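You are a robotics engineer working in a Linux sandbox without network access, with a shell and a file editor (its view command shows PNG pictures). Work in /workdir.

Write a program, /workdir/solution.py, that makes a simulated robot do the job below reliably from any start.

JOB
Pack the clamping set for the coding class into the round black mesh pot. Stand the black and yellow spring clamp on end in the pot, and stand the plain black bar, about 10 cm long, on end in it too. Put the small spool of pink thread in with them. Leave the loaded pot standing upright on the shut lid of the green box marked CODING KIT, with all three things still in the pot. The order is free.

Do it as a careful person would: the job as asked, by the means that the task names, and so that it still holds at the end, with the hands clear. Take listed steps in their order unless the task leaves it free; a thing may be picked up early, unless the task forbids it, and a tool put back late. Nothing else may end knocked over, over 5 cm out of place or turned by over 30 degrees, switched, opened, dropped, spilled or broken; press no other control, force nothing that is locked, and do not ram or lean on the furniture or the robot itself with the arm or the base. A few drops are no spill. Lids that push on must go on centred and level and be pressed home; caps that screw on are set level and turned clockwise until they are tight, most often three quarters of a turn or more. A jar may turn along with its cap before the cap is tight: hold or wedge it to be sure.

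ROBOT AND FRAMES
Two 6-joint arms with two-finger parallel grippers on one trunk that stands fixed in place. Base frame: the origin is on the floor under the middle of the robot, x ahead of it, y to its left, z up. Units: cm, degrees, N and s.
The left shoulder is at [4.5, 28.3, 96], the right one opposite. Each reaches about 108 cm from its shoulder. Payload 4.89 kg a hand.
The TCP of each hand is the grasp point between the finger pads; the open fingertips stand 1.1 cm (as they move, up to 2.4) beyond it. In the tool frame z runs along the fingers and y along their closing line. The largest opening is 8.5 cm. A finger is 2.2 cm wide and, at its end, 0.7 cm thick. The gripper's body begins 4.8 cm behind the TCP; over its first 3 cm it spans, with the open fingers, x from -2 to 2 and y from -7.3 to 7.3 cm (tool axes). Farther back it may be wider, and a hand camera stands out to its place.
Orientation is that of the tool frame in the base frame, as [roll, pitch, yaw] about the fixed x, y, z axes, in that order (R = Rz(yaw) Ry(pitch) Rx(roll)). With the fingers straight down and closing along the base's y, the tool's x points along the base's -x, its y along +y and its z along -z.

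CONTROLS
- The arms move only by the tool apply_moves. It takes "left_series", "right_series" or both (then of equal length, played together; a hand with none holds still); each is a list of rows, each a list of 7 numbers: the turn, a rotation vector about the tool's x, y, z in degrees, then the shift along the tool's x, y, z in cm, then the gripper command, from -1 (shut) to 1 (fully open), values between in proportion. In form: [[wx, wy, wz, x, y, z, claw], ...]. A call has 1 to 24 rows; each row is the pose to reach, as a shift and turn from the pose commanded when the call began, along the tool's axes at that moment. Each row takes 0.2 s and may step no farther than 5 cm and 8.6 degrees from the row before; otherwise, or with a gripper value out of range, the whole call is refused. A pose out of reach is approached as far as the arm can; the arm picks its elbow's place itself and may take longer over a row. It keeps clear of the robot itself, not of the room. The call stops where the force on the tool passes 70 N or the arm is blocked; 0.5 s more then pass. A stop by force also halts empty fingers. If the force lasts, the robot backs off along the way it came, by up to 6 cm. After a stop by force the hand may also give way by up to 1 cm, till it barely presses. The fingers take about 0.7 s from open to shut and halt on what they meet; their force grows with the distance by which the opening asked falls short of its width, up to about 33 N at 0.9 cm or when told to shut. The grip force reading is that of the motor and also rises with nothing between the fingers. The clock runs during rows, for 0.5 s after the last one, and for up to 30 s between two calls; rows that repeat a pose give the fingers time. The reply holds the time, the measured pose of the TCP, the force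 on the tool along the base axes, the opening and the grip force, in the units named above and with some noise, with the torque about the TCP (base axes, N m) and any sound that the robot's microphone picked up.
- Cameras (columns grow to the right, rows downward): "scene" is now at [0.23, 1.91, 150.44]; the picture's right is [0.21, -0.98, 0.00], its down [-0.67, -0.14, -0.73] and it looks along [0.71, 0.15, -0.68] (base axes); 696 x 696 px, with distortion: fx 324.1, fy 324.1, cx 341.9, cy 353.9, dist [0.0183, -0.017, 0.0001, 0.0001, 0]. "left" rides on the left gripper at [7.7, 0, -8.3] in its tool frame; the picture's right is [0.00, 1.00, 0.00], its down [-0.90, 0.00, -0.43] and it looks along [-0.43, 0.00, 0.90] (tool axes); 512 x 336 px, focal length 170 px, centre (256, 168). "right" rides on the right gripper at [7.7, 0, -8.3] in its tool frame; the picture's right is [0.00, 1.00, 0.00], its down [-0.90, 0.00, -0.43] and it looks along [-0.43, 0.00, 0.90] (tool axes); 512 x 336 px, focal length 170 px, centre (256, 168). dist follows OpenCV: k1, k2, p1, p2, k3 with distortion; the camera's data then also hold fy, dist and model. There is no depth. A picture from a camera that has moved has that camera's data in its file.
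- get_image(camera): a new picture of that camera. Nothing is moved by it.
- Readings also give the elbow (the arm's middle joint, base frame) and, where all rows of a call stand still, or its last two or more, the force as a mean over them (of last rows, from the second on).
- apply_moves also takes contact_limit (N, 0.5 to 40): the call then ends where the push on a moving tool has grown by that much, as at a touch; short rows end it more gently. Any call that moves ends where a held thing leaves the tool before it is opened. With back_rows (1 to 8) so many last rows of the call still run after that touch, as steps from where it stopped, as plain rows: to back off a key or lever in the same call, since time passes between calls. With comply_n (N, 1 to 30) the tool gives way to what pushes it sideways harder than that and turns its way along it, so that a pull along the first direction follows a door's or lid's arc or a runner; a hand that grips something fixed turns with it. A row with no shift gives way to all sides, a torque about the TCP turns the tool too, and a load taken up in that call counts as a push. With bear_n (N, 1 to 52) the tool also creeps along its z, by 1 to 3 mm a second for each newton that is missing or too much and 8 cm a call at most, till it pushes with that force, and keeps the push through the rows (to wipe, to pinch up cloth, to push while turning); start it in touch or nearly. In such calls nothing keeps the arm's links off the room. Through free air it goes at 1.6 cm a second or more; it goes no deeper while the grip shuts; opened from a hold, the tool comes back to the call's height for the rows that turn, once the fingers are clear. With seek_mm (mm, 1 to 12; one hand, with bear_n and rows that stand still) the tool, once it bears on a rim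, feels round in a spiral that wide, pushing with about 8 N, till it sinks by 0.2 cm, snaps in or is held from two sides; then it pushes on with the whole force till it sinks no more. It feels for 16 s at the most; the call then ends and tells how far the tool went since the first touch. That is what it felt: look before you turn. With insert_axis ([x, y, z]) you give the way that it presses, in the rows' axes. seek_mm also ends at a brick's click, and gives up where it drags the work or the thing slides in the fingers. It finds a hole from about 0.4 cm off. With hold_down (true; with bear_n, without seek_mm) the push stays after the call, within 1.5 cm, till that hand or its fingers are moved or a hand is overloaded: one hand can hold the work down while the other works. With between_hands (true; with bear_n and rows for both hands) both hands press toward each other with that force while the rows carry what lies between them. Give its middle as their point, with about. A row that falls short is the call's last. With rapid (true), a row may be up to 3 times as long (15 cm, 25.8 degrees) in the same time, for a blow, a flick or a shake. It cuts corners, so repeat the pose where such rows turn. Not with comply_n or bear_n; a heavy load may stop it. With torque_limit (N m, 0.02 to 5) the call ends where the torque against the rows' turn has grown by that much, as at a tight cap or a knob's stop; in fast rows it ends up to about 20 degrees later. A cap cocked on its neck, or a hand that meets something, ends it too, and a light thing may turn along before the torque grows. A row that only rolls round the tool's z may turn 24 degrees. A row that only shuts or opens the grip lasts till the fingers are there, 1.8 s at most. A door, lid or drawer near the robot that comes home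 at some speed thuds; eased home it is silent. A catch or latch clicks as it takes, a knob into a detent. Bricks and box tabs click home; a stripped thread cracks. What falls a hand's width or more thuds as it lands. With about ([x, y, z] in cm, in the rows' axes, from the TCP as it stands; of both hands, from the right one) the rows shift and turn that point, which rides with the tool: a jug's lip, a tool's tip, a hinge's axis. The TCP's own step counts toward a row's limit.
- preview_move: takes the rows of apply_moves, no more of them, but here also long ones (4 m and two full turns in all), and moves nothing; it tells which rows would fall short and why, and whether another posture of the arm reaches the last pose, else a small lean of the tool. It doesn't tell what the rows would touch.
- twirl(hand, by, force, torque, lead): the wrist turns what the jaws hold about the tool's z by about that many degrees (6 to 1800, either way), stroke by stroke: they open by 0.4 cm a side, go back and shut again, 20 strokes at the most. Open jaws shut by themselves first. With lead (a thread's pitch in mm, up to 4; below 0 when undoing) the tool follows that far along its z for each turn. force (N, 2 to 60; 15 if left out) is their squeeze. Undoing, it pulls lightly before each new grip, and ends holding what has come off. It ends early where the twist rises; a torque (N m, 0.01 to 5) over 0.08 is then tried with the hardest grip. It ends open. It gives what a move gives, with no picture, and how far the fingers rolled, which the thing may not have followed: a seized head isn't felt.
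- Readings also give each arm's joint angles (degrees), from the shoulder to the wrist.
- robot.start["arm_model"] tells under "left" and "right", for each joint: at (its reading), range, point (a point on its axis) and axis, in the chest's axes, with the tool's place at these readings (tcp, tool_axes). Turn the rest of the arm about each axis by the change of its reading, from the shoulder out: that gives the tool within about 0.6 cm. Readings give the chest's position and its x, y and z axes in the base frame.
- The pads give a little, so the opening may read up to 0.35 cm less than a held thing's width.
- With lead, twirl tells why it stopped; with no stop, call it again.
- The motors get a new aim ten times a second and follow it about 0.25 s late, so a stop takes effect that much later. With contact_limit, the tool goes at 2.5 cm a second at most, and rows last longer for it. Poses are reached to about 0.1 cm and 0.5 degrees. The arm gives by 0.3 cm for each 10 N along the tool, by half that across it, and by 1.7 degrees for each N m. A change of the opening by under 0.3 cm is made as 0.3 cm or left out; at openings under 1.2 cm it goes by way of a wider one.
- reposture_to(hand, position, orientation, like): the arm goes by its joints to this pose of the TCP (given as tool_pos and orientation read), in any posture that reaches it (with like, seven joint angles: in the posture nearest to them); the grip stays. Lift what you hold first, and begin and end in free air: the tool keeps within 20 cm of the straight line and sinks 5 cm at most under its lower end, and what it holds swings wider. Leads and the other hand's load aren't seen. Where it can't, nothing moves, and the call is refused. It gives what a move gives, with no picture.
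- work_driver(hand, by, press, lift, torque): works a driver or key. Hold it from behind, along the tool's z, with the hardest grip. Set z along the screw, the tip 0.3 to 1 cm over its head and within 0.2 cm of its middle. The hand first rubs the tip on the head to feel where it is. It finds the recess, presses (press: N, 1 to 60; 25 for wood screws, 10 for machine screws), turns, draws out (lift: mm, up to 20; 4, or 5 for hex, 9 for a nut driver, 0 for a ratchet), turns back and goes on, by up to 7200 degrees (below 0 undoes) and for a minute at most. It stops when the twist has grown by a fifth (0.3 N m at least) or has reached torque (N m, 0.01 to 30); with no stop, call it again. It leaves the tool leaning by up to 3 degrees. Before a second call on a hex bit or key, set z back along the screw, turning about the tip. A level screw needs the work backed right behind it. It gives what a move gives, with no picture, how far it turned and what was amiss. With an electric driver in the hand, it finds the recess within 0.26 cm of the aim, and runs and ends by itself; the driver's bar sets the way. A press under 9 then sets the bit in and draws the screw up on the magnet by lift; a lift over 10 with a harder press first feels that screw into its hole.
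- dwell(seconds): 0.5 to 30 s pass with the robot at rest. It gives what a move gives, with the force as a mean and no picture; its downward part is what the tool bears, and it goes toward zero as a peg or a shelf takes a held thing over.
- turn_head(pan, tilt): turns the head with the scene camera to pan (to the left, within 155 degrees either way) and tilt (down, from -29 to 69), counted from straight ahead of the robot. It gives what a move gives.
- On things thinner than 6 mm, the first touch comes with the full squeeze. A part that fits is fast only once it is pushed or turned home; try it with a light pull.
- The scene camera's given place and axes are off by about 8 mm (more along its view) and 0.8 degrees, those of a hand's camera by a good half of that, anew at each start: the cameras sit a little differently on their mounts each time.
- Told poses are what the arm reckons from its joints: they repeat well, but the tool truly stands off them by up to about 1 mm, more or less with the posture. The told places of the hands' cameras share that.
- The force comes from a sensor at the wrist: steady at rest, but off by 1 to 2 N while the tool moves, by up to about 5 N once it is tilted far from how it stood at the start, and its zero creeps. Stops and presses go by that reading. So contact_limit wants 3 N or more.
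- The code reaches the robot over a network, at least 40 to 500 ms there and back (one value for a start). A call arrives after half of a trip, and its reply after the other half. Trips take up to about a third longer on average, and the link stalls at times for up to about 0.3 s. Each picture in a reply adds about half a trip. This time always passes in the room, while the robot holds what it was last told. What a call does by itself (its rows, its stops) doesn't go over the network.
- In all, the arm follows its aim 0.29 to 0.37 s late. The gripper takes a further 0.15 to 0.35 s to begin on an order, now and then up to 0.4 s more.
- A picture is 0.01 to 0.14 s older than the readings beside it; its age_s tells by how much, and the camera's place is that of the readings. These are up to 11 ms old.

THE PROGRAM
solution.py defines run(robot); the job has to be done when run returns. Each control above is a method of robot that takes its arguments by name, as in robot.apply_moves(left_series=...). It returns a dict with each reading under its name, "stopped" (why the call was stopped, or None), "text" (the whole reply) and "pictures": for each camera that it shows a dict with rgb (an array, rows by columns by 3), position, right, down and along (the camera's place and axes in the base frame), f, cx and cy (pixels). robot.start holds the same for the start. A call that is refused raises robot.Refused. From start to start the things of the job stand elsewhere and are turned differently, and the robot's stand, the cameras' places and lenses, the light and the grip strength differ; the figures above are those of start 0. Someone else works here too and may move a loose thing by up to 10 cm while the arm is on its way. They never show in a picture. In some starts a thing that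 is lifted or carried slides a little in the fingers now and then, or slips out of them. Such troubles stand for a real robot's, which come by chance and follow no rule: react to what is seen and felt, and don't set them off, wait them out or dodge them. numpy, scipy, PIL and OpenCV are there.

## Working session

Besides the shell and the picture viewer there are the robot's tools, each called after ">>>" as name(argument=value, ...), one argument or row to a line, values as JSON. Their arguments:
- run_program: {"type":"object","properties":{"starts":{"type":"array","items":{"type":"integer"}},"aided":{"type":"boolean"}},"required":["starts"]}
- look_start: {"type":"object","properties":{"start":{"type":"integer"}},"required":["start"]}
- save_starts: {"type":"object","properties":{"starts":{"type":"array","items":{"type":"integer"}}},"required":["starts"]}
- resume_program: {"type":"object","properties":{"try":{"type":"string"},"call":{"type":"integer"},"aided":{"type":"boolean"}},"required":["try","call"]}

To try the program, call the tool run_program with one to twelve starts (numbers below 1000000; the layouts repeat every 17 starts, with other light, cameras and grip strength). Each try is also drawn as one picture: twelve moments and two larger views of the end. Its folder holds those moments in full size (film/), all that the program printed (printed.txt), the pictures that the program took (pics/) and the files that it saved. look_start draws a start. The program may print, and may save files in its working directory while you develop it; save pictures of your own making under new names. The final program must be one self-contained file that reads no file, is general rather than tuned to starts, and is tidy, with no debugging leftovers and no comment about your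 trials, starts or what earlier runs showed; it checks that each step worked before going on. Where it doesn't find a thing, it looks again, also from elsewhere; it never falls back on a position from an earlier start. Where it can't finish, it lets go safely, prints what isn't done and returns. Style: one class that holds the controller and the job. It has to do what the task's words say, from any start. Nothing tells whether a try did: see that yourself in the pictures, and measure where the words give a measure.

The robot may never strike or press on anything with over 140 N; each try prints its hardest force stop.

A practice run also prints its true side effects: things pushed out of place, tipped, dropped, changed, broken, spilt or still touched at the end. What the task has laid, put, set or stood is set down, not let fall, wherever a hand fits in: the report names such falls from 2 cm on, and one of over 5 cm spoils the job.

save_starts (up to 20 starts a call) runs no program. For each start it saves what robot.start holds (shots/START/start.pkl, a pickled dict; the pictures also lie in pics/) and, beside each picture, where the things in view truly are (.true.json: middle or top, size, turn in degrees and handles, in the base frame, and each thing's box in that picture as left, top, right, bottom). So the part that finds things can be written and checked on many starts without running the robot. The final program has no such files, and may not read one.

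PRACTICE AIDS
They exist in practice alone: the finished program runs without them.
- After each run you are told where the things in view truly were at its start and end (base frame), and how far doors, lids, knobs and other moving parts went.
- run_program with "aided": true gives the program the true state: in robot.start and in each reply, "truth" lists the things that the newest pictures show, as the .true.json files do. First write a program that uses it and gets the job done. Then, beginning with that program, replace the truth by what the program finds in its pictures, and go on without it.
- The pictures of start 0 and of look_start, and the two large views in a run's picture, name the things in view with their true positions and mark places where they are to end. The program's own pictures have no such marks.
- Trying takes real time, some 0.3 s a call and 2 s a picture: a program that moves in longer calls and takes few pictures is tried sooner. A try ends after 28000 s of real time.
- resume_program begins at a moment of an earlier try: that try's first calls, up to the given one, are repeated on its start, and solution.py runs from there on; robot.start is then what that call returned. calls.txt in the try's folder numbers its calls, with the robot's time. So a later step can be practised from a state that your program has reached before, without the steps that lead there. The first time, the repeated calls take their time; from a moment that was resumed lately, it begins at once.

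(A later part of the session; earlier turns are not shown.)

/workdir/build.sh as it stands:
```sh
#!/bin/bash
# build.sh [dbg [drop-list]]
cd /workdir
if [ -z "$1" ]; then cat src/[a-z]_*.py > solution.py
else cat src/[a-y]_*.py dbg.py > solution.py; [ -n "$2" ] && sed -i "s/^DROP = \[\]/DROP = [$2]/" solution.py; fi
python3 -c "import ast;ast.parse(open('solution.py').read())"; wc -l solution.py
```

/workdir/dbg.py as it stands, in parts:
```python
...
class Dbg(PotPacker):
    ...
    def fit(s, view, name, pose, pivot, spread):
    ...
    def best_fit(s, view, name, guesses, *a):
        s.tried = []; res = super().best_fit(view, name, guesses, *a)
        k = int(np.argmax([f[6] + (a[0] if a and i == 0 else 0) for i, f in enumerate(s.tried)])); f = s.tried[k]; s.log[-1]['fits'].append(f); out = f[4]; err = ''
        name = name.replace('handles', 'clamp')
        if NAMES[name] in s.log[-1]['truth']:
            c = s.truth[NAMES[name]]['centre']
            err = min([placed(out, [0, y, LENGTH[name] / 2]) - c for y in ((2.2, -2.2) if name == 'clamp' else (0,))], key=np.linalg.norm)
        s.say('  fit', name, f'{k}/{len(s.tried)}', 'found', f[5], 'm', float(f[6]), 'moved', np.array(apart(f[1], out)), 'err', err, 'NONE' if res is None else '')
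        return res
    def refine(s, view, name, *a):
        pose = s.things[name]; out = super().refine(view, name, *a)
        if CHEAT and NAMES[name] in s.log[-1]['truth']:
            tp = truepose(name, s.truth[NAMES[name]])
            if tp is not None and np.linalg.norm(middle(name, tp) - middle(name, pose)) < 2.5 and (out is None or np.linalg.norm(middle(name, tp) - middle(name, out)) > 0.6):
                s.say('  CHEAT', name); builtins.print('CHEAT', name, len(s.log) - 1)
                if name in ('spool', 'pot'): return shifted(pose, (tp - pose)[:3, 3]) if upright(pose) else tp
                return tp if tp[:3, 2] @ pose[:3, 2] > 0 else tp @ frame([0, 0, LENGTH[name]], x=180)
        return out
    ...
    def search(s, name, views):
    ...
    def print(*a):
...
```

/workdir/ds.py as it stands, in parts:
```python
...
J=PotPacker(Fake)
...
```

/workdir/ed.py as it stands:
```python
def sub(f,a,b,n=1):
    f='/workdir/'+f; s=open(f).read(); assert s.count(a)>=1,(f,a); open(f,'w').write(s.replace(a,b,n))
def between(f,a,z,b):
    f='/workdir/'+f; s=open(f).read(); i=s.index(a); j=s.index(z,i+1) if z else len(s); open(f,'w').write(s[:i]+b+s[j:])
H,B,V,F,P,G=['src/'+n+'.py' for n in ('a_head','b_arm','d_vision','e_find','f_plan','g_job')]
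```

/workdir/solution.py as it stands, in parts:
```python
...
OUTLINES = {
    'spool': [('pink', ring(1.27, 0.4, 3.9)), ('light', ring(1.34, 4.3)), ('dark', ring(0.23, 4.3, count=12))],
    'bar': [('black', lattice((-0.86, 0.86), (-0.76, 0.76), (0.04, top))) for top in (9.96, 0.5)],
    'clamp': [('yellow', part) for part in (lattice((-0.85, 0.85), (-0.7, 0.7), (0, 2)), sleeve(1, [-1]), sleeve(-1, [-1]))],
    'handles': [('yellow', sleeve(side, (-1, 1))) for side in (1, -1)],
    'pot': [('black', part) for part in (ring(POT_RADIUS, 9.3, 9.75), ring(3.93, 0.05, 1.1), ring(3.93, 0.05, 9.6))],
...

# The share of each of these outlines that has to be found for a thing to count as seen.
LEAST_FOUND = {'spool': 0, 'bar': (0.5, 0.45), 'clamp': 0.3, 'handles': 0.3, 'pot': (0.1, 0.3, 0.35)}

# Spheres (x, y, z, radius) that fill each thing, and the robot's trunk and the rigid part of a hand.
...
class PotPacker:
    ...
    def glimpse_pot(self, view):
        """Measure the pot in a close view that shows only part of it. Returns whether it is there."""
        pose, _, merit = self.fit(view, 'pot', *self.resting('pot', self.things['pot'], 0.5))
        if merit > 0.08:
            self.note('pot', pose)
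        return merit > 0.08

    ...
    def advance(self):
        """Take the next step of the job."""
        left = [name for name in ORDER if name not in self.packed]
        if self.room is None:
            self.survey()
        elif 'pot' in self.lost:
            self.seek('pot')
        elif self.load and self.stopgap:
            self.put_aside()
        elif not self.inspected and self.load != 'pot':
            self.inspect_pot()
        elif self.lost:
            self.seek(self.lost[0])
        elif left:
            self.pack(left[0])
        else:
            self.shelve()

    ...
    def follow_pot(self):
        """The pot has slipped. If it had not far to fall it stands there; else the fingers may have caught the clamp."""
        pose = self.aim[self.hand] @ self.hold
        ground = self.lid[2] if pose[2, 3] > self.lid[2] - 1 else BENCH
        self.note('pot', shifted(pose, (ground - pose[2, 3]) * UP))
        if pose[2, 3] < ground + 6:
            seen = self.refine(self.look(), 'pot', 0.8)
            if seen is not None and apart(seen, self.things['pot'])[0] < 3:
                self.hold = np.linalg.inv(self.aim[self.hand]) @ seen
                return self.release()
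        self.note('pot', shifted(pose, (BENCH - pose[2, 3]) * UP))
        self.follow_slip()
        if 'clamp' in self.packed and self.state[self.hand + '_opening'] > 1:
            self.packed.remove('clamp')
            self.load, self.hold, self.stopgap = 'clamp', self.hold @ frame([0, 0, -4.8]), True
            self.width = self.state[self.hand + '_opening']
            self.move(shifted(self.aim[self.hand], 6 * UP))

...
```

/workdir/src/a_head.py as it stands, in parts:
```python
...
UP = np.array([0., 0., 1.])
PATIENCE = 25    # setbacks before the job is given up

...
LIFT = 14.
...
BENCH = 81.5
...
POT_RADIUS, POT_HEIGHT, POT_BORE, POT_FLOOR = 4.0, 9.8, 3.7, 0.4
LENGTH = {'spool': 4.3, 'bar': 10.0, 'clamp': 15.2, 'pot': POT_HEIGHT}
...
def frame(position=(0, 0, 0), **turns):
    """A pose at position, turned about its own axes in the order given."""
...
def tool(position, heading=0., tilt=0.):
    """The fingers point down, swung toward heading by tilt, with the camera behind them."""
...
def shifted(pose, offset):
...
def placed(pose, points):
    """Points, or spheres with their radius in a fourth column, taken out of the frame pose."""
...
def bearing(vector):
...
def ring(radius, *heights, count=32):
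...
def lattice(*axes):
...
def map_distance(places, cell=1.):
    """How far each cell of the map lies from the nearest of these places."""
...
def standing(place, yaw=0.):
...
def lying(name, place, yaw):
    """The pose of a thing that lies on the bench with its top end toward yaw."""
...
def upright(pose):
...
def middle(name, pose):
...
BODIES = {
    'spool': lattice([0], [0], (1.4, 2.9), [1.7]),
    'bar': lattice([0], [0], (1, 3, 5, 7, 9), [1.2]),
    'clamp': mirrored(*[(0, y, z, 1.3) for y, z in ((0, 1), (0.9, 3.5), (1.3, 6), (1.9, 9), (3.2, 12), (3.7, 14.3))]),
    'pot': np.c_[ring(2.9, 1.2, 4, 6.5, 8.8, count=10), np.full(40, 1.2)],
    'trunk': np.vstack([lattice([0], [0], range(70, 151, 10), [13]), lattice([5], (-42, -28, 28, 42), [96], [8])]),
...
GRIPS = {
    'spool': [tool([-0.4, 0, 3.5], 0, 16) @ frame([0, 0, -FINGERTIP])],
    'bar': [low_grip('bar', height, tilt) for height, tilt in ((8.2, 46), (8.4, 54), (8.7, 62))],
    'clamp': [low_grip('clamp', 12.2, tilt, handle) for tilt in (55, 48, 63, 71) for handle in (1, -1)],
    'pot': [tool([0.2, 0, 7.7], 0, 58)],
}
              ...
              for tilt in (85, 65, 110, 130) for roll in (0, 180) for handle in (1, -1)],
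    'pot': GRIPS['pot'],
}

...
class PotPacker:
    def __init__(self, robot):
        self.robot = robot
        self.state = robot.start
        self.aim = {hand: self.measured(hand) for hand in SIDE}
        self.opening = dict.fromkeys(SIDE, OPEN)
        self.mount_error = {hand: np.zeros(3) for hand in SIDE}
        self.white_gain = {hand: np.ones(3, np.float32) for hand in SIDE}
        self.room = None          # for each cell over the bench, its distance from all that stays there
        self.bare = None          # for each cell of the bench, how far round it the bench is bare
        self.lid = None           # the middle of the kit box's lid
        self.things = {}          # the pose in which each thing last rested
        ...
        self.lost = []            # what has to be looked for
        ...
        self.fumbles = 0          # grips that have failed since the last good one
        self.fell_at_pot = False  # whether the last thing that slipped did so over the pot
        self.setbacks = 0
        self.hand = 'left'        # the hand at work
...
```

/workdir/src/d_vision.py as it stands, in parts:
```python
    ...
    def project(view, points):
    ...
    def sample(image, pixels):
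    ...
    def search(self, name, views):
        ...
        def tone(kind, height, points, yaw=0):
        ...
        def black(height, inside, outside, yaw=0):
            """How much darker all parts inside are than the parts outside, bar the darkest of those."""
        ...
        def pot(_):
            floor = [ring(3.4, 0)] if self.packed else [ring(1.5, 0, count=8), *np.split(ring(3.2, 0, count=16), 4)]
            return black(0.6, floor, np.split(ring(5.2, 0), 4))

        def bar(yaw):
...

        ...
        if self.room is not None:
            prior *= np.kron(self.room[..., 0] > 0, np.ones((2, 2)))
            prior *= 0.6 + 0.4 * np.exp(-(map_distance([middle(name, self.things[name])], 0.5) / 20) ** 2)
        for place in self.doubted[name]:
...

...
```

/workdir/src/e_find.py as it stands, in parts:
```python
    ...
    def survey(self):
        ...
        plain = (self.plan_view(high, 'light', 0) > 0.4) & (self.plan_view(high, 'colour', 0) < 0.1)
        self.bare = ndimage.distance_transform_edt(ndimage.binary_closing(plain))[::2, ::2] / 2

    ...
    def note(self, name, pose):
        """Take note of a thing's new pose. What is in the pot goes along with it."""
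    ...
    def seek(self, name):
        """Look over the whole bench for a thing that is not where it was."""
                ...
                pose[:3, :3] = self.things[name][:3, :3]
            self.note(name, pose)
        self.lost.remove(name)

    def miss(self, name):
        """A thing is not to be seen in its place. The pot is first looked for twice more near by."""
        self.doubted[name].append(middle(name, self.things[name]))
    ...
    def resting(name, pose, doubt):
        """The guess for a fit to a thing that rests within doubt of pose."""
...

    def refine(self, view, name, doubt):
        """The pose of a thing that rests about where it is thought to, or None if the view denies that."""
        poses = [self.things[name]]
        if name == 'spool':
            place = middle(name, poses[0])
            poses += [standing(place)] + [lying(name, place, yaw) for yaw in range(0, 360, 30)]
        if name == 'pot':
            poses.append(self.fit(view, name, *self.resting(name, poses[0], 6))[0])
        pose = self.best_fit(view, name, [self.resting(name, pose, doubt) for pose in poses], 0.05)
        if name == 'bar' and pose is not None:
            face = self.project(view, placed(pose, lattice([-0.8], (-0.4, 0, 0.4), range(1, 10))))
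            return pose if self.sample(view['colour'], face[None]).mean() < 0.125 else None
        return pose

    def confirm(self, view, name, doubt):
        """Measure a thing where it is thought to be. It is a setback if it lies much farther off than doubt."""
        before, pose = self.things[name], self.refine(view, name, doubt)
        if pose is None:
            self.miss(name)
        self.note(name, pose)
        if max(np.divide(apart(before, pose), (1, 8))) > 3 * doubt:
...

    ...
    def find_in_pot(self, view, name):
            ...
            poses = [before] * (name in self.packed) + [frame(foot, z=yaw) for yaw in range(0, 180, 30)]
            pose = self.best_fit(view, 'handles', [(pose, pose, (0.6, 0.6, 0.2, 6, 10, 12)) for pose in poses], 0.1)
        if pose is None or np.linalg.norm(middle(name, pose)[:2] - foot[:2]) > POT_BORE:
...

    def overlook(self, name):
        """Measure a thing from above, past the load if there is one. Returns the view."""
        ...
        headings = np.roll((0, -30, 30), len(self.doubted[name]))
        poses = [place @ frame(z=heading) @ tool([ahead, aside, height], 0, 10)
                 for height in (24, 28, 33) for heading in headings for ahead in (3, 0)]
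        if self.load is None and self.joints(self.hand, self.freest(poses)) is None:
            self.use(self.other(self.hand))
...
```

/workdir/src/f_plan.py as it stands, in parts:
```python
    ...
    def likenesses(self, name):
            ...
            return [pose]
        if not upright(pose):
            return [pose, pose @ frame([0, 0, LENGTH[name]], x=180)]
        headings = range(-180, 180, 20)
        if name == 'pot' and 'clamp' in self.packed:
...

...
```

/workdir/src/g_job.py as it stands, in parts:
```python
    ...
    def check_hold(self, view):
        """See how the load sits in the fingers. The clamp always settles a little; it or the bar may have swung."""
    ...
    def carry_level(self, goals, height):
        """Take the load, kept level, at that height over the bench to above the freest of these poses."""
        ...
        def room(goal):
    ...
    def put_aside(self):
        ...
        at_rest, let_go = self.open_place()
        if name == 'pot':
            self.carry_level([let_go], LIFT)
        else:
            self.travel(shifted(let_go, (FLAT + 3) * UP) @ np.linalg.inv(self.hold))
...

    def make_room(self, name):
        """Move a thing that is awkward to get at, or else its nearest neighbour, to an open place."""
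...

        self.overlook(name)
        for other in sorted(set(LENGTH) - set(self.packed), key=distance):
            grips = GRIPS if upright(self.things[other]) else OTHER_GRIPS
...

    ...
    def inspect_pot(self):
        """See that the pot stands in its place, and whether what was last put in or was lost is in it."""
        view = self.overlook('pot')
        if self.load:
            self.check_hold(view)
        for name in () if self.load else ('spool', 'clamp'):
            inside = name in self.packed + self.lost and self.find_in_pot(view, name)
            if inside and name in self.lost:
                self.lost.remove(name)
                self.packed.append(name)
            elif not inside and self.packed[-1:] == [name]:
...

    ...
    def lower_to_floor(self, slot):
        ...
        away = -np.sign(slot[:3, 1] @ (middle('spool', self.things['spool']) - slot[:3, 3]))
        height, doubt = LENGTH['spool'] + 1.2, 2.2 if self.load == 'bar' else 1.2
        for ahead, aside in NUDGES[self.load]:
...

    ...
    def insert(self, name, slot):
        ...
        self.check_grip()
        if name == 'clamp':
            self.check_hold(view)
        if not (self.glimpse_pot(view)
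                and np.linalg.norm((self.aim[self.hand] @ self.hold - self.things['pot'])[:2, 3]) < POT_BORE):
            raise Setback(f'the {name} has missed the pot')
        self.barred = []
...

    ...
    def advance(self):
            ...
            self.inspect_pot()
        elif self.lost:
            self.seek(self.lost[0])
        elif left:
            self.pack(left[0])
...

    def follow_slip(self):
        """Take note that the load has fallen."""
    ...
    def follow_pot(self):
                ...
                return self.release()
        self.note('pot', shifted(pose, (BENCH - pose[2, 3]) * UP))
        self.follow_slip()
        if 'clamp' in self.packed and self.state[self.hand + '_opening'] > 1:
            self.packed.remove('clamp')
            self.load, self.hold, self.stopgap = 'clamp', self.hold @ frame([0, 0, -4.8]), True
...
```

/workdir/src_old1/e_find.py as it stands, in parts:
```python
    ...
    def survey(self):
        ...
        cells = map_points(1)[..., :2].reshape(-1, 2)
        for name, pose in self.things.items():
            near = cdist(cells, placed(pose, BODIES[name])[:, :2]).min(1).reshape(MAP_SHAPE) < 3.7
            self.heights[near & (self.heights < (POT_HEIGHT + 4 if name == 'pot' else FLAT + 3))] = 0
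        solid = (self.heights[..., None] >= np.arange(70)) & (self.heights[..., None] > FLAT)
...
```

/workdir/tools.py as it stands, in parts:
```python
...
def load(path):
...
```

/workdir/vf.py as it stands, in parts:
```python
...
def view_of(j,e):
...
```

View /workdir/v/a.png

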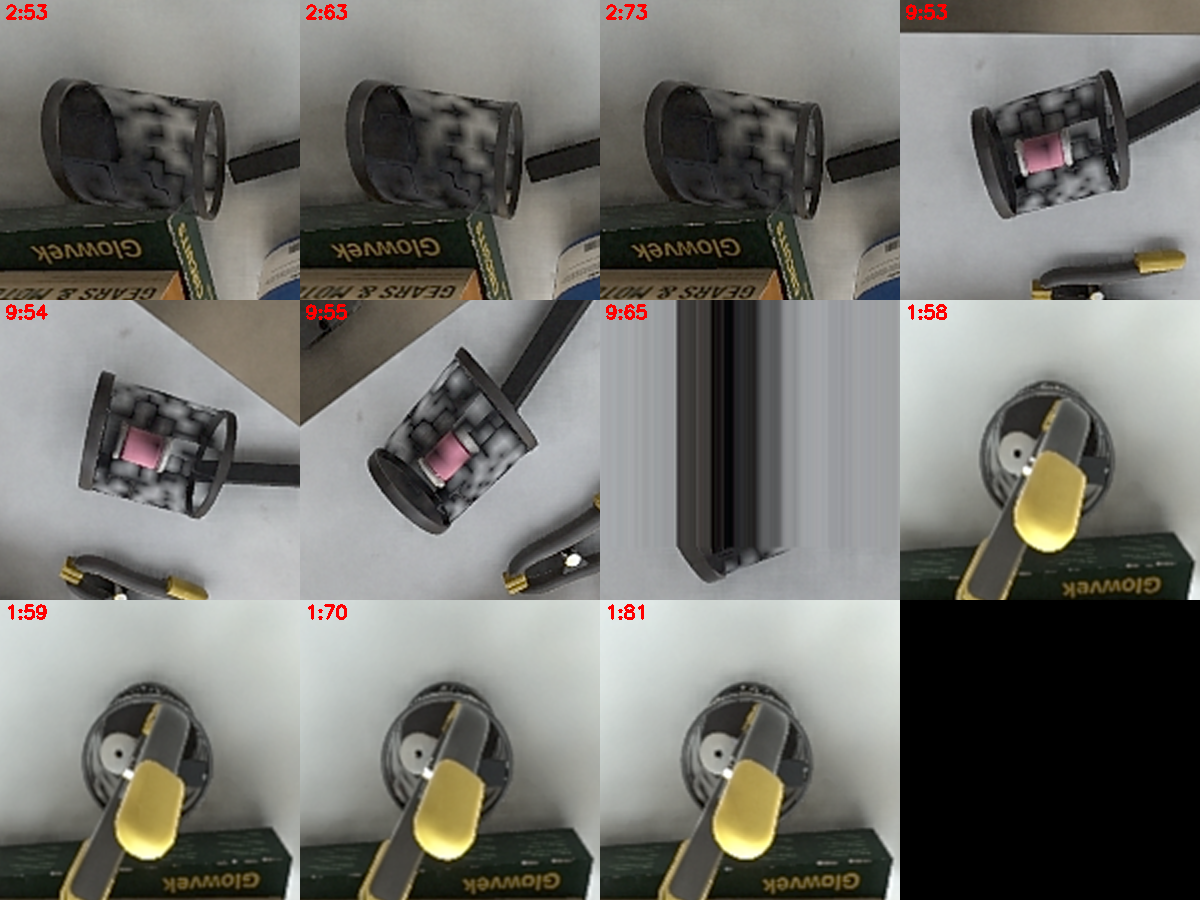

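```bash
cd /workdir && python3 - <<'E'
from ed import *
sub(H,"""    'pot': GRIPS['pot'],
""","""    'pot': [tool([0.2, 0, height], 0, tilt) @ frame(z=roll)
            for height, tilt in ((7.7, 58), (6.5, 52)) for roll in (0, 180)],
""")
sub(H,"""        self.fell_at_pot = False  # whether the last thing that slipped did so over the pot
""","""        self.fell_at_pot = False  # whether the last thing that fell did so over the pot, or with it
        self.pot_fell = False     # whether the pot has not been seen since it slipped
""")
sub(V,"""            floor = [ring(3.4, 0)] if self.packed else [ring(1.5, 0, count=8), *np.split(ring(3.2, 0, count=16), 4)]
            return black(0.6, floor, np.split(ring(5.2, 0), 4))
""","""            if self.pot_fell or self.packed:    # it may lie, and show what is in it
                shade = np.min([tone('dark', 3, part) for part in np.split(ring(3, 0), 4)], axis=0)
                return shade - tone('dark', 3, ring(8, 0))
            return black(0.6, [ring(1.5, 0, count=8), *np.split(ring(3.2, 0, count=16), 4)], np.split(ring(5.2, 0), 4))
""")
sub(V,"""            prior *= np.kron(self.room[..., 0] > 0, np.ones((2, 2)))
""","""            prior *= np.kron((self.room[..., 0] > 0) * np.where(self.bare > 0, 1, 0.6), np.ones((2, 2)))
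""")
sub(F,"""        self.bare = ndimage""","""        for name, pose in self.things.items():
            plain |= map_distance(placed(pose, BODIES[name]), 0.5) < 3
        self.bare = ndimage""")
between(F,"    def refine(","    def confirm(",'''    def refine(self, view, name, doubt):
        """The pose of a thing that rests about where it is thought to, or None if the view denies that."""
        poses = [self.things[name]]
        if name == 'spool' or name == 'pot' and (self.pot_fell or self.doubted[name]):
            place = middle(name, poses[0])
            poses += [standing(place)] * (not upright(poses[0])) + [lying(name, place, yaw) for yaw in range(0, 360, 30)]
        if name == 'pot':
            poses = poses[:1] + [self.fit(view, name, *self.resting(name, pose, 6))[0] for pose in poses]
        pose = self.best_fit(view, name, [self.resting(name, pose, doubt) for pose in poses], 0.05)

        def mean(tone, points):
            return self.sample(view[tone], self.project(view, placed(pose, points))[None]).mean()

        if pose is None or name == 'bar' and mean('colour', lattice([-0.8], (-0.4, 0, 0.4), range(1, 10))) > 0.125:
            return None
        if name == 'pot' and not upright(pose) and mean('light', ring(2.6, 0.4)) > mean('light', ring(2.6, 9.4)):
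            return pose @ frame([0, 0, POT_HEIGHT], x=180)
        return pose

''')
sub(F,"""        poses = [place @ frame(z=heading) @ tool([ahead, aside, height], 0, 10)
                 for height in (24, 28, 33) for heading in headings for ahead in (3, 0)]
""","""        lowest = 31 if self.pot_fell or 'clamp' in self.packed + self.lost else 24
        poses = [place @ frame(z=heading) @ tool([ahead, aside, lowest + up], 0, 10)
                 for up in (0, 4, 9) for heading in headings for ahead in (3, 0)]
""")
sub(F,"(0.6, 0.6, 0.2, 6, 10, 12)","(0.6, 0.6, 0.7, 6, 10, 12)")
sub(F,"""            self.note(name, pose)
        self.lost.remove(name)
""","""            self.note(name, pose)
        self.lost.remove(name)
        if name not in ('pot', *self.packed):
            self.overlook(name)
""")
sub(F,"""            if name == 'pot':
                pose[:3, :3] = self.things[name][:3, :3]
""","""            if name == 'pot' and upright(self.things[name]):
                pose[:3, :3] = self.things[name][:3, :3]
""")
sub(P,"""        if name == 'clamp':
            return [pose]
        if not upright(pose):
            return [pose, pose @ frame([0, 0, LENGTH[name]], x=180)]
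""","""        if not upright(pose):
            return [pose] if name in ('clamp', 'pot') else [pose, pose @ frame([0, 0, LENGTH[name]], x=180)]
""")
sub(G,"""        if name == 'pot':
            self.carry_level([let_go], LIFT)""","""        if name == 'pot' and upright(self.aim[self.hand] @ self.hold):
            self.carry_level([let_go], LIFT)""")
sub(G,"sorted(set(LENGTH) - set(self.packed), key=distance)","sorted(set(LENGTH) - {*self.packed, *self.lost}, key=distance)")
sub(G,"""        view = self.overlook('pot')
        if self.load:
            self.check_hold(view)
        for name in () if self.load else ('spool', 'clamp'):
""","""        view = self.overlook('pot')
        self.pot_fell = False
        if not upright(self.things['pot']):
            self.lost, self.packed = self.lost + self.packed, []
        if self.load:
            self.check_hold(view)
        for name in ('spool', 'clamp') if self.load is None and upright(self.things['pot']) else ():
""")
sub(G,"""        elif self.lost:
            self.seek(self.lost[0])
""","""        elif self.load is None and not upright(self.things['pot']):
            self.make_room('pot')
        elif self.lost:
            self.seek(self.lost[0])
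""")
sub(G,"""        self.note('pot', shifted(pose, (BENCH - pose[2, 3]) * UP))
        self.follow_slip()
""","""        self.note('pot', shifted(pose, (BENCH - pose[2, 3]) * UP))
        self.follow_slip()
        self.pot_fell = True
""")
sub(G,"2.2 if self.load == 'bar' else 1.2","2.2 if self.load == 'bar' or len(self.barred) > 2 else 1.2")
E
cat > t_l.py <<'E'
from ds import *
for d in sys.argv[1:]:
    D=pickle.load(open(f'runs/{d}/log.pkl','rb')); L=D['log']; J.room=D['room'].astype(float); J.bare=D['bare'].copy()
    first=[e for e in L if 'overlook' in e['tag']][0]
    for n,p in first['things'].items(): J.bare[map_distance(placed(p,BODIES[n]))<3]=1
    K=[i for i,e in enumerate(L) if e['load']=='pot']
    k=K[-1] if L[K[-1]+1]['tag'].startswith(('seek','recover')) else K[0]; J.pot_fell=True; J.doubted={n:[] for n in LENGTH}
    sw=[e for e in L[k:] if 'sweep' in e['tag']][:9]; T=[e['truth']['pen pot'] for e in sw if 'pen pot' in e['truth']][0]
    J.things=dict(sw[0]['things']); J.load=sw[0]['load']; J.packed=sw[0]['packed']
    p=J.search('pot',[view_of(J,e) for e in sw]); print(d,'search',np.round(p[:2,3]-T['centre'][:2],1),T['tilt'])
    for i,e in [(i,e) for i,e in enumerate(L) if i>k and 'overlook' in e['tag'] and 'pen pot' in e['truth']][:3]:
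        v=view_of(J,e); J.things['pot']=shifted(standing(e['truth']['pen pot']['centre']),[2,-2,0]); t0=time.time()
        fits=[]; old=PotPacker.fit
        def f(s,*a): r=old(s,*a); fits.append(r); return r
        PotPacker.fit=f; p=J.refine(v,'pot',.8); PotPacker.fit=old; fits=fits[-14:]
        b=[max([x for x in fits if upright(x[0])==u],key=lambda x:x[2]) for u in (True,False)]
        print('  ',i,None if p is None else (np.round(middle('pot',p)-e['truth']['pen pot']['centre'],1).tolist(),'mouth',round(bearing(p[:3,2])) if not upright(p) else 'up'),[(np.round(x[1],2).tolist(),round(float(x[2]),2)) for x in b],round(time.time()-t0))
E
python3 t_l.py 016_start2 016_start9 016_start1 016_start14 016_start15 016_start16 015_start13 014_start6
```

```text
016_start2 search [-30.9 -14.4] 90
   53 ([0.2, -0.2, 0.0], 'mouth', 83) [([0.5, 0.22, 0.35], 0.16), ([0.65, 0.78, 0.77], 0.32)] 13
   63 ([0.2, -0.2, 0.0], 'mouth', 83) [([0.43, 0.08, 0.23], 0.15), ([0.62, 0.67, 0.73], 0.3)] 10
   73 ([0.3, -0.2, 0.0], 'mouth', 83) [([0.34, 0.42, 0.4], 0.14), ([0.64, 0.73, 0.76], 0.32)] 8
016_start9 search [-0.3 -0.3] 91
   53 ([-0.0, 0.1, 0.1], 'mouth', 105) [([0.41, 0.35, 0.54], 0.12), ([0.67, 0.83, 0.87], 0.41)] 6
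   54 ([-0.1, 0.1, 0.1], 'mouth', 105) [([0.37, 0.09, 0.37], 0.09), ([0.54, 0.84, 0.83], 0.39)] 8
   55 ([0.0, 0.1, 0.1], 'mouth', 105) [([0.25, 0.44, 0.29], 0.13), ([0.56, 0.93, 0.77], 0.4)] 6
016_start1 search [-0.1 -1.3] 0
   58 ([-0.1, -0.2, 0.0], 'mouth', 'up') [([0.74, 0.58, 0.73], 0.23), ([0.67, 0.13, 0.52], 0.24)] 4
   59 None [([0.46, 0.21, 0.45], 0.22), ([0.66, 0.1, 0.52], 0.25)] 4
   70 ([-0.0, -0.2, 0.0], 'mouth', 'up') [([0.44, 0.19, 0.42], 0.22), ([0.55, 0.13, 0.62], 0.24)] 4
016_start14 search [-1.3  1.9] 0
   71 ([-0.1, -0.0, 0.0], 'mouth', 'up') [([0.8, 0.81, 0.89], 0.34), ([0.26, 0.68, 0.56], 0.34)] 3
   75 ([-0.1, -0.1, 0.0], 'mouth', 'up') [([0.53, 0.57, 0.69], 0.3), ([0.41, 0.62, 0.54], 0.29)] 4
   78 ([-0.0, -0.1, 0.0], 'mouth', 'up') [([0.59, 0.48, 0.76], 0.29), ([0.19, 0.61, 0.55], 0.22)] 4
016_start15 search [-2.4 -1.6] 0
   66 ([-0.0, -0.1, 0.0], 'mouth', 'up') [([0.73, 0.76, 0.63], 0.27), ([0.55, 0.09, 0.49], 0.23)] 4
   70 ([-0.0, 0.0, 0.0], 'mouth', 'up') [([0.53, 0.55, 0.7], 0.35), ([0.54, 0.12, 0.43], 0.22)] 4
   73 ([-0.0, 0.0, 0.0], 'mouth', 'up') [([0.67, 0.56, 0.83], 0.28), ([0.59, 0.13, 0.53], 0.22)] 4
016_start16 search [-1.6 -2.3] 0
   65 ([-0.1, -0.0, 0.0], 'mouth', 'up') [([0.49, 0.87, 0.63], 0.26), ([0.49, 0.33, 0.54], 0.19)] 4
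   69 ([9.4, 4.6, -0.9], 'mouth', 55) [([0.39, 0.53, 0.53], 0.19), ([0.39, 0.79, 0.48], 0.23)] 4
   71 ([0.1, -0.1, 0.0], 'mouth', 'up') [([0.39, 0.6, 0.61], 0.23), ([0.32, 0.73, 0.42], 0.2)] 4
015_start13 search [-1.4  0.9] 0
   82 ([0.3, 0.0, 0.0], 'mouth', 'up') [([0.6, 0.73, 0.7], 0.24), ([0.26, 0.63, 0.45], 0.27)] 4
   83 ([9.2, 3.2, -0.9], 'mouth', -89) [([0.58, 0.73, 0.6], 0.23), ([0.32, 0.63, 0.46], 0.29)] 4
   94 ([8.9, 3.3, -0.9], 'mouth', -89) [([0.6, 0.76, 0.66], 0.24), ([0.32, 0.62, 0.48], 0.29)] 4
014_start6 search [-0.8 -0.3] 0
   117 ([0.0, 0.1, 0.0], 'mouth', 'up') [([0.71, 0.89, 0.87], 0.28), ([0.54, 0.11, 0.6], 0.24)] 4
   118 None [([0.1, 0.43, 0.29], 0.13), ([0.89, 0.0, 0.31], 0.19)] 5
   130 ([0.1, 0.0, 0.0], 'mouth', 'up') [([0.74, 0.91, 0.87], 0.27), ([0.54, 0.07, 0.58], 0.24)] 4
```

```bash
cd /workdir && python3 - <<'E'
from ed import *
sub(H,"""# The share of each""","""OUTLINES['toppled'] = OUTLINES['pot']

# The share of each""")
sub(H,"""'handles': 0.3, 'pot': (0.1, 0.3, 0.35)}""","""'handles': 0.3,
               'pot': (0.1, 0.3, 0.35), 'toppled': (0.45, 0.6, 0.65)}""")
sub(H,"""}

OUTLINES['toppled']""","""}
OUTLINES['toppled']""")
sub(V,"np.where(self.bare > 0, 1, 0.6)","np.where(self.bare > 0, 1, 0.4)")
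between(F,"    def refine(","    def confirm(",'''    def shade(self, view, tone, pose, points):
        return self.sample(view[tone], self.project(view, placed(pose, points))[None]).mean()

    def refine(self, view, name, doubt):
        """The pose of a thing that rests about where it is thought to, or None if the view denies that."""
        pose = self.things[name]
        place = middle(name, pose)
        on_end = pose if upright(pose) else standing(place)
        toppled = [pose] * (not upright(pose)) + [lying(name, place, yaw) for yaw in range(0, 360, 30)]

        def fitted(outline, poses, roaming=False):
            if roaming:
                poses = poses[:1] + [self.fit(view, outline, *self.resting(name, pose, 6))[0] for pose in poses]
            return self.best_fit(view, outline, [self.resting(name, pose, doubt) for pose in poses], 0.05)

        if name == 'spool':
            return fitted(name, [pose, on_end, *toppled])
        if name != 'pot':
            pose = fitted(name, [pose])
            face = lattice([-0.8], (-0.4, 0, 0.4), range(1, 10))
            return None if pose is None or name == 'bar' and self.shade(view, 'colour', pose, face) > 0.125 else pose
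        pose = fitted('toppled', toppled, True) if self.pot_fell or self.doubted[name] or not upright(pose) else None
        if pose is None:
            return fitted(name, [on_end], True)
        floor, mouth = (self.shade(view, 'light', pose, ring(2.6, z)) for z in (0.4, 9.4))
        return pose if floor < mouth else pose @ frame([0, 0, POT_HEIGHT], x=180)

''')
sub('dbg.py',"name.replace('handles', 'clamp')","name.replace('handles', 'clamp').replace('toppled', 'pot')")
s=open('t_l.py').read().replace("fits=fits[-14:]","fits=fits[-1:]").replace("b=[max([x for x in fits if upright(x[0])==u],key=lambda x:x[2]) for u in (True,False)]","b=[]"); open('t_l.py','w').write(s)
E
python3 t_l.py 016_start2 016_start9 016_start1 016_start14 016_start16 015_start13 | tr '\n' ' '; ./build.sh dbg 10,15,20,30,34,38,42,50; sed -i 's/^PATIENCE = 25/PATIENCE = 12/' solution.py
```

```text
016_start2 search [ 0.1 42.1] 90    53 ([0.2, -0.2, 0.0], 'mouth', 83) [] 5    63 ([0.2, -0.2, 0.0], 'mouth', 83) [] 4    73 ([0.3, -0.2, 0.0], 'mouth', 83) [] 5 016_start9 search [-0.3 -0.3] 91    53 ([-0.0, 0.1, 0.1], 'mouth', 105) [] 4    54 ([-0.1, 0.1, 0.1], 'mouth', 105) [] 4    55 ([0.0, 0.1, 0.1], 'mouth', 105) [] 5 016_start1 search [-0.1 -1.3] 0    58 ([-0.1, -0.2, 0.0], 'mouth', 'up') [] 4    59 ([-0.0, -0.1, 0.0], 'mouth', 'up') [] 4    70 ([-0.0, -0.2, 0.0], 'mouth', 'up') [] 4 016_start14 search [-1.3  1.9] 0    71 ([-0.1, -0.0, 0.0], 'mouth', 'up') [] 3    75 ([-0.1, -0.1, 0.0], 'mouth', 'up') [] 4    78 ([-0.0, -0.1, 0.0], 'mouth', 'up') [] 4 016_start16 search [-1.6 -2.3] 0    65 ([-0.1, -0.0, 0.0], 'mouth', 'up') [] 4    69 ([0.0, -0.2, 0.0], 'mouth', 'up') [] 4    71 ([0.1, -0.1, 0.0], 'mouth', 'up') [] 4 015_start13 search [-1.4  0.9] 0    82 ([0.3, 0.0, 0.0], 'mouth', 'up') [] 4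    83 ([0.3, -0.1, 0.0], 'mouth', 'up') [] 4    94 ([0.1, 0.1, 0.0], 'mouth', 'up') [] 4 1313 solution.py
```

```bash
cd /workdir && python3 - <<'E'
from ed import *
sub(V,"""                shade = np.min([tone('dark', 3, part) for part in np.split(ring(3, 0), 4)], axis=0)
                return shade - tone('dark', 3, ring(8, 0))
""","""                inner, outer = ([tone('dark', 3, part) for part in np.split(ring(radius, 0), 4)] for radius in (3, 8))
                return np.min(inner, axis=0) - np.median(outer, axis=0)
""")
sub(G,"""        self.note('pot', shifted(pose, (BENCH - pose[2, 3]) * UP))
        self.follow_slip()
        self.pot_fell = True
""","""        self.note('pot', shifted(pose, (BENCH - pose[2, 3]) * UP))
        self.load, self.pot_fell, self.fell_at_pot = None, True, True
""")
sub(G,"elif self.load and self.stopgap:","elif self.load and self.stopgap and not self.pot_fell:")
sub(G,"""        pose = self.aim[self.hand] @ self.hold
        ground = self.lid[2] if pose[2, 3] > self.lid[2] - 1 else BENCH
        self.note('pot', shifted(pose, (ground - pose[2, 3]) * UP))
        if pose[2, 3] < ground + 6:
""","""        pose = self.aim[self.hand] @ self.hold
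        height, pose = pose[2, 3], standing(pose[:3, 3], bearing(self.things['pot'][:3, 0]))
        ground = self.lid[2] if height > self.lid[2] - 1 else BENCH
        self.note('pot', shifted(pose, (ground - BENCH) * UP))
        if height < ground + 6:
""")
sub(G,"""        self.note('pot', shifted(pose, (BENCH - pose[2, 3]) * UP))
""","""        self.note('pot', pose)
""")
E
python3 t_l.py 016_start2 016_start9 016_start1 016_start14 016_start16 015_start13 | grep search | tr '\n' ' '; ./build.sh dbg 10,15,20,30,34,38,42,50; sed -i 's/^PATIENCE = 25/PATIENCE = 12/' solution.py
```

```text
016_start2 search [ 0.1 42.1] 90 016_start9 search [ 0.7 -3.3] 91 016_start1 search [-0.1 -1.3] 0 016_start14 search [-1.3  2.4] 0 016_start16 search [-1.6 -3.3] 0 015_start13 search [-1.4  0.9] 0 1313 solution.py
```

>>> run_program(
  starts=[9,1,2,0,10,11],
  aided=true,
)

```text
start 9: the program ran to its end; ended at 454 s after 216 calls; force stops 0; side effects: none; picture: runs/017_start9/film.png
truly, at the start (base frame, cm): thread spool middle [47.5, -24.5, 83.6], turned -24.0 degrees; pen pot middle [50.0, 7.7, 86.4], turned -157.0 degrees; spring clamp middle [48.7, 40.7, 82.7], turned 42.0 degrees; black spacer bar middle [60.5, -5.2, 82.4], turned 133.0 degrees; kit box middle [87.0, 11.3, 103.4], turned -91.0 degrees; spray bottle trigger middle [79.0, 27.7, 104.0], turned to -0.0 degrees (shut 0.0, open 20.0)
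truly, at the end (base frame, cm): thread spool middle [85.5, 8.5, 109.2], turned -98.0 degrees; pen pot middle [85.4, 10.6, 111.6], turned 170.0 degrees; spring clamp middle [83.4, 9.1, 114.8], turned 160.0 degrees; black spacer bar middle [87.8, 10.8, 112.1], turned -101.0 degrees; kit box middle [87.0, 11.3, 103.4], turned -91.0 degrees; lamp pouch middle [40.6, -45.2, 82.3], turned -48.0 degrees; fan pouch middle [47.0, -57.1, 83.6], turned -60.0 degrees; beeper pouch middle [46.6, -49.7, 82.2], turned -30.0 degrees; dial pouch middle [47.0, -59.0, 82.2], turned -52.0 degrees
truly, parts that move: spray bottle trigger turns from 0 (shut) to 20 (open) degrees: -0 at the start, -0 to -0 on the way, -0 at the end; science class set lid turns from 0 (shut) to 130 (open) degrees: -0 at the start, -0 to -0 on the way, -0 at the end; coding kit lid turns from 0 (shut) to 130 (open) degrees: -0 at the start, -0 to -0 on the way, -0 at the end; first circuits lid turns from 0 (shut) to 130 (open) degrees: -0 at the start, -0 to -0 on the way, -0 at the end; motors kit lid turns from 0 (shut) to 130 (open) degrees: -0 at the start, -0 to -0 on the way, -0 at the end; middle window handle turns from 0 (shut) to 110 (open) degrees: -0 at the start, -0 to -0 on the way, -0 at the end
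DROP 10 [50.0, 8.0, 94.0] 5.55
cut. Done.

start 1: the program ran to its end; ended at 472 s after 273 calls; force stops 0; side effects: pen pot tipped; pen pot was dropped, not set down; pen pot was let fall 30 cm into its place; picture: runs/017_start1/film.png
truly, at the start (base frame, cm): thread spool middle [52.0, -18.7, 83.6], turned -100.0 degrees; pen pot middle [69.4, -3.4, 86.4], turned 159.0 degrees; spring clamp middle [60.0, 44.7, 82.7], turned -74.0 degrees; black spacer bar middle [65.5, -20.0, 82.4], turned -149.0 degrees; kit box middle [92.0, 1.3, 103.4], turned -91.0 degrees
truly, at the end (base frame, cm): thread spool middle [66.5, 8.8, 83.1], turned -42.0 degrees; pen pot middle [65.2, 5.4, 85.4], turned -10.0 degrees; spring clamp middle [57.4, 22.3, 82.7], turned -1.0 degrees; black spacer bar middle [70.0, 26.2, 82.4], turned -110.0 degrees; kit box middle [92.1, 1.3, 103.4], turned -91.0 degrees; lamp pouch middle [45.6, -55.2, 82.3], turned -48.0 degrees; light sensor pouch middle [49.9, -47.0, 82.2], turned -119.0 degrees
truly, parts that move: spray bottle trigger turns from 0 (shut) to 20 (open) degrees: -0 at the start, -0 to -0 on the way, -0 at the end; science class set lid turns from 0 (shut) to 130 (open) degrees: -0 at the start, -0 to -0 on the way, -0 at the end; coding kit lid turns from 0 (shut) to 130 (open) degrees: -0 at the start, -0 to -0 on the way, -0 at the end; motors kit lid turns from 0 (shut) to 130 (open) degrees: -0 at the start, -0 to -0 on the way, -0 at the end; first circuits lid turns from 0 (shut) to 130 (open) degrees: -0 at the start, -0 to -0 on the way, -0 at the end; middle window handle turns from 0 (shut) to 110 (open) degrees: -0 at the start, -0 to -0 on the way, -0 at the end
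DROP 30 [74.0, -3.0, 110.0] 5.57
spool ?. there is no way for pot. pot ?. pot is off its place. pot ?.x9 Not done: clamp is not in pot; pot does not stand on lid.

start 2: the program ran to its end; ended at 510 s after 295 calls; force stops 0; side effects: pen pot was dropped, not set down; clamp was dropped, not set down; pen pot was let fall 22 cm into its place; picture: runs/017_start2/film.png
truly, at the start (base frame, cm): thread spool middle [72.5, 15.7, 83.6], turned 120.0 degrees; pen pot middle [66.8, 3.2, 86.4], turned -1.0 degrees; spring clamp middle [62.8, 49.6, 82.7], turned -129.0 degrees; black spacer bar middle [65.7, -8.3, 82.4], turned 15.0 degrees; kit box middle [97.0, 6.3, 103.4], turned -91.0 degrees
truly, at the end (base frame, cm): thread spool middle [79.0, 2.1, 90.1], turned -119.0 degrees; pen pot middle [79.1, 4.3, 92.5], turned -31.0 degrees; spring clamp middle [81.2, 5.3, 96.0], turned 15.0 degrees; black spacer bar middle [78.3, 6.9, 93.0], turned 14.0 degrees; kit box middle [97.0, 6.2, 103.5], turned -91.0 degrees; lamp pouch middle [50.6, -50.2, 82.3], turned -48.0 degrees
truly, parts that move: science class set lid turns from 0 (shut) to 130 (open) degrees: -0 at the start, -0 to -0 on the way, -0 at the end; coding kit lid turns from 0 (shut) to 130 (open) degrees: -0 at the start, -0 to -0 on the way, -0 at the end; spray bottle trigger turns from 0 (shut) to 20 (open) degrees: -0 at the start, -0 to -0 on the way, -0 at the end; motors kit lid turns from 0 (shut) to 130 (open) degrees: -0 at the start, -0 to -0 on the way, -0 at the end; first circuits lid turns from 0 (shut) to 130 (open) degrees: -0 at the start, -0 to 0.8 on the way, 0.8 at the end; middle window handle turns from 0 (shut) to 110 (open) degrees: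 -0 at the start, -0 to -0 on the way, -0 at the end; test key slides from 0 (shut) to 2 (open) mm: -0 at the start, -0 to -0 on the way, -0 at the end; tester spring contact slides from 0 (shut) to 4 (open) mm: -0 at the start, -0 to -0 on the way, -0 at the end
DROP 42 [82.0, 5.0, 112.0] 0.0
bar ?. there is no way for pot. pot ?.1 Not done: pot does not stand on lid.

start 0: the program ran to its end; ended at 680 s after 368 calls; force stops 0; side effects: none; picture: runs/017_start0/film.png
truly, at the start (base frame, cm): thread spool middle [53.9, 17.3, 83.6], turned -173.0 degrees; pen pot middle [68.0, 9.0, 86.4], turned 110.0 degrees; spring clamp middle [51.9, 29.7, 82.7], turned -121.0 degrees; black spacer bar middle [58.9, -5.3, 82.4], turned -159.0 degrees; kit box middle [92.0, 11.3, 103.4], turned -91.0 degrees
truly, at the end (base frame, cm): thread spool middle [86.1, 16.5, 109.2], turned 111.0 degrees; pen pot middle [86.2, 14.3, 111.6], turned 99.0 degrees; spring clamp middle [64.3, 60.0, 82.7], turned 89.0 degrees; black spacer bar middle [86.5, 13.9, 111.8], turned 135.0 degrees; kit box middle [92.0, 11.2, 103.4], turned -91.0 degrees; lamp pouch middle [45.6, -45.2, 82.3], turned -48.0 degrees; fan pouch middle [52.0, -57.1, 83.6], turned -60.0 degrees
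truly, parts that move: spray bottle trigger turns from 0 (shut) to 20 (open) degrees: -0 at the start, -0 to -0 on the way, -0 at the end; science class set lid turns from 0 (shut) to 130 (open) degrees: -0 at the start, -0 to -0 on the way, -0 at the end; coding kit lid turns from 0 (shut) to 130 (open) degrees: -0 at the start, -0 to -0 on the way, -0 at the end; motors kit lid turns from 0 (shut) to 130 (open) degrees: -0 at the start, -0 to -0 on the way, -0 at the end; first circuits lid turns from 0 (shut) to 130 (open) degrees: -0 at the start, -0 to -0 on the way, -0 at the end; middle window handle turns from 0 (shut) to 110 (open) degrees: -0 at the start, -0 to -0 on the way, -0 at the end; test key slides from 0 (shut) to 2 (open) mm: -0 at the start, -0 to -0 on the way, -0 at the end; tester spring contact slides from 0 (shut) to 4 (open) mm: -0 at the start, -0 to -0 on the way, -0 at the end
DROP 50 [90.0, 11.0, 110.0] 5.51
cut. bar ?.x4 there is no way for pot. cut. pot ?.x3 pot is off its place. pot ?.x2 Not done: clamp is not in pot; pot does not stand on lid.

start 10: the program ran to its end; ended at 944 s after 575 calls; force stops 0; side effects: pen pot tipped; foam strip is still touched; pen pot was dropped, not set down; picture: runs/017_start10/film.png
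truly, at the start (base frame, cm): thread spool middle [65.3, -6.2, 83.6], turned 98.0 degrees; pen pot middle [61.2, 14.9, 86.4], turned -138.0 degrees; spring clamp middle [70.8, 42.7, 82.7], turned -82.0 degrees; black spacer bar middle [53.2, -21.4, 82.4], turned 29.0 degrees; kit box middle [97.0, 11.3, 103.4], turned -91.0 degrees
truly, at the end (base frame, cm): thread spool middle [41.9, 30.4, 1.4], turned -124.0 degrees; pen pot middle [52.9, 26.4, 4.0], turned -1.0 degrees; spring clamp middle [70.9, 34.4, 82.7], turned -58.0 degrees; kit box middle [97.0, 11.3, 103.4], turned -91.0 degrees
truly, parts that move: spray bottle trigger turns from 0 (shut) to 20 (open) degrees: -0 at the start, -0 to -0 on the way, -0 at the end; science class set lid turns from 0 (shut) to 130 (open) degrees: -0 at the start, -0 to -0 on the way, -0 at the end; coding kit lid turns from 0 (shut) to 130 (open) degrees: -0 at the start, -0 to -0 on the way, -0 at the end; first circuits lid turns from 0 (shut) to 130 (open) degrees: -0 at the start, -0 to -0 on the way, -0 at the end; motors kit lid turns from 0 (shut) to 130 (open) degrees: -0 at the start, -0 to -0 on the way, -0 at the end
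DROP 38 [63.0, 19.0, 110.0] 5.74
spool ?. clamp does not get to floor of pot.x8 clamp has caught on rim. clamp does not get to floor of pot.x2 there is no way for pot. Not done: clamp is not in pot; pot does not stand on lid.

start 11: the program ran to its end; ended at 1115 s after 630 calls; force stops 0; side effects: pen pot was let fall 3 cm into its place; picture: runs/017_start11/film.png
truly, at the start (base frame, cm): thread spool middle [46.9, -17.0, 83.6], turned 158.0 degrees; pen pot middle [59.3, 2.7, 86.4], turned 99.0 degrees; spring clamp middle [59.1, 25.6, 82.7], turned 166.0 degrees; black spacer bar middle [69.3, -18.6, 82.4], turned 104.0 degrees; kit box middle [92.0, 6.3, 103.4], turned -91.0 degrees
truly, at the end (base frame, cm): thread spool middle [60.3, 7.3, 83.3], turned 150.0 degrees; pen pot middle [59.7, 6.6, 86.4], turned 171.0 degrees; spring clamp middle [59.1, 25.6, 82.7], turned 166.0 degrees; black spacer bar middle [73.3, 13.9, 82.4], turned -176.0 degrees; kit box middle [92.0, 6.3, 103.4], turned -91.0 degrees; lamp pouch middle [45.6, -50.2, 82.3], turned -48.0 degrees
truly, parts that move: spray bottle trigger turns from 0 (shut) to 20 (open) degrees: -0 at the start, -0 to -0 on the way, -0 at the end; science class set lid turns from 0 (shut) to 130 (open) degrees: -0 at the start, -0 to -0 on the way, -0 at the end; coding kit lid turns from 0 (shut) to 130 (open) degrees: -0 at the start, -0 to -0 on the way, -0 at the end; first circuits lid turns from 0 (shut) to 130 (open) degrees: -0 at the start, -0 to -0 on the way, -0 at the end; motors kit lid turns from 0 (shut) to 130 (open) degrees: -0 at the start, -0 to -0 on the way, -0 at the end; test key slides from 0 (shut) to 2 (open) mm: -0 at the start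, -0 to -0 on the way, -0 at the end; tester spring contact slides from 0 (shut) to 4 (open) mm: -0 at the start, -0 to -0 on the way, -0 at the end
cut.x3 bar ?.x6 cut. pot is off its place. cut. pot is off its place. Not done: bar is not in pot; clamp is not in pot; pot does not stand on lid.
```

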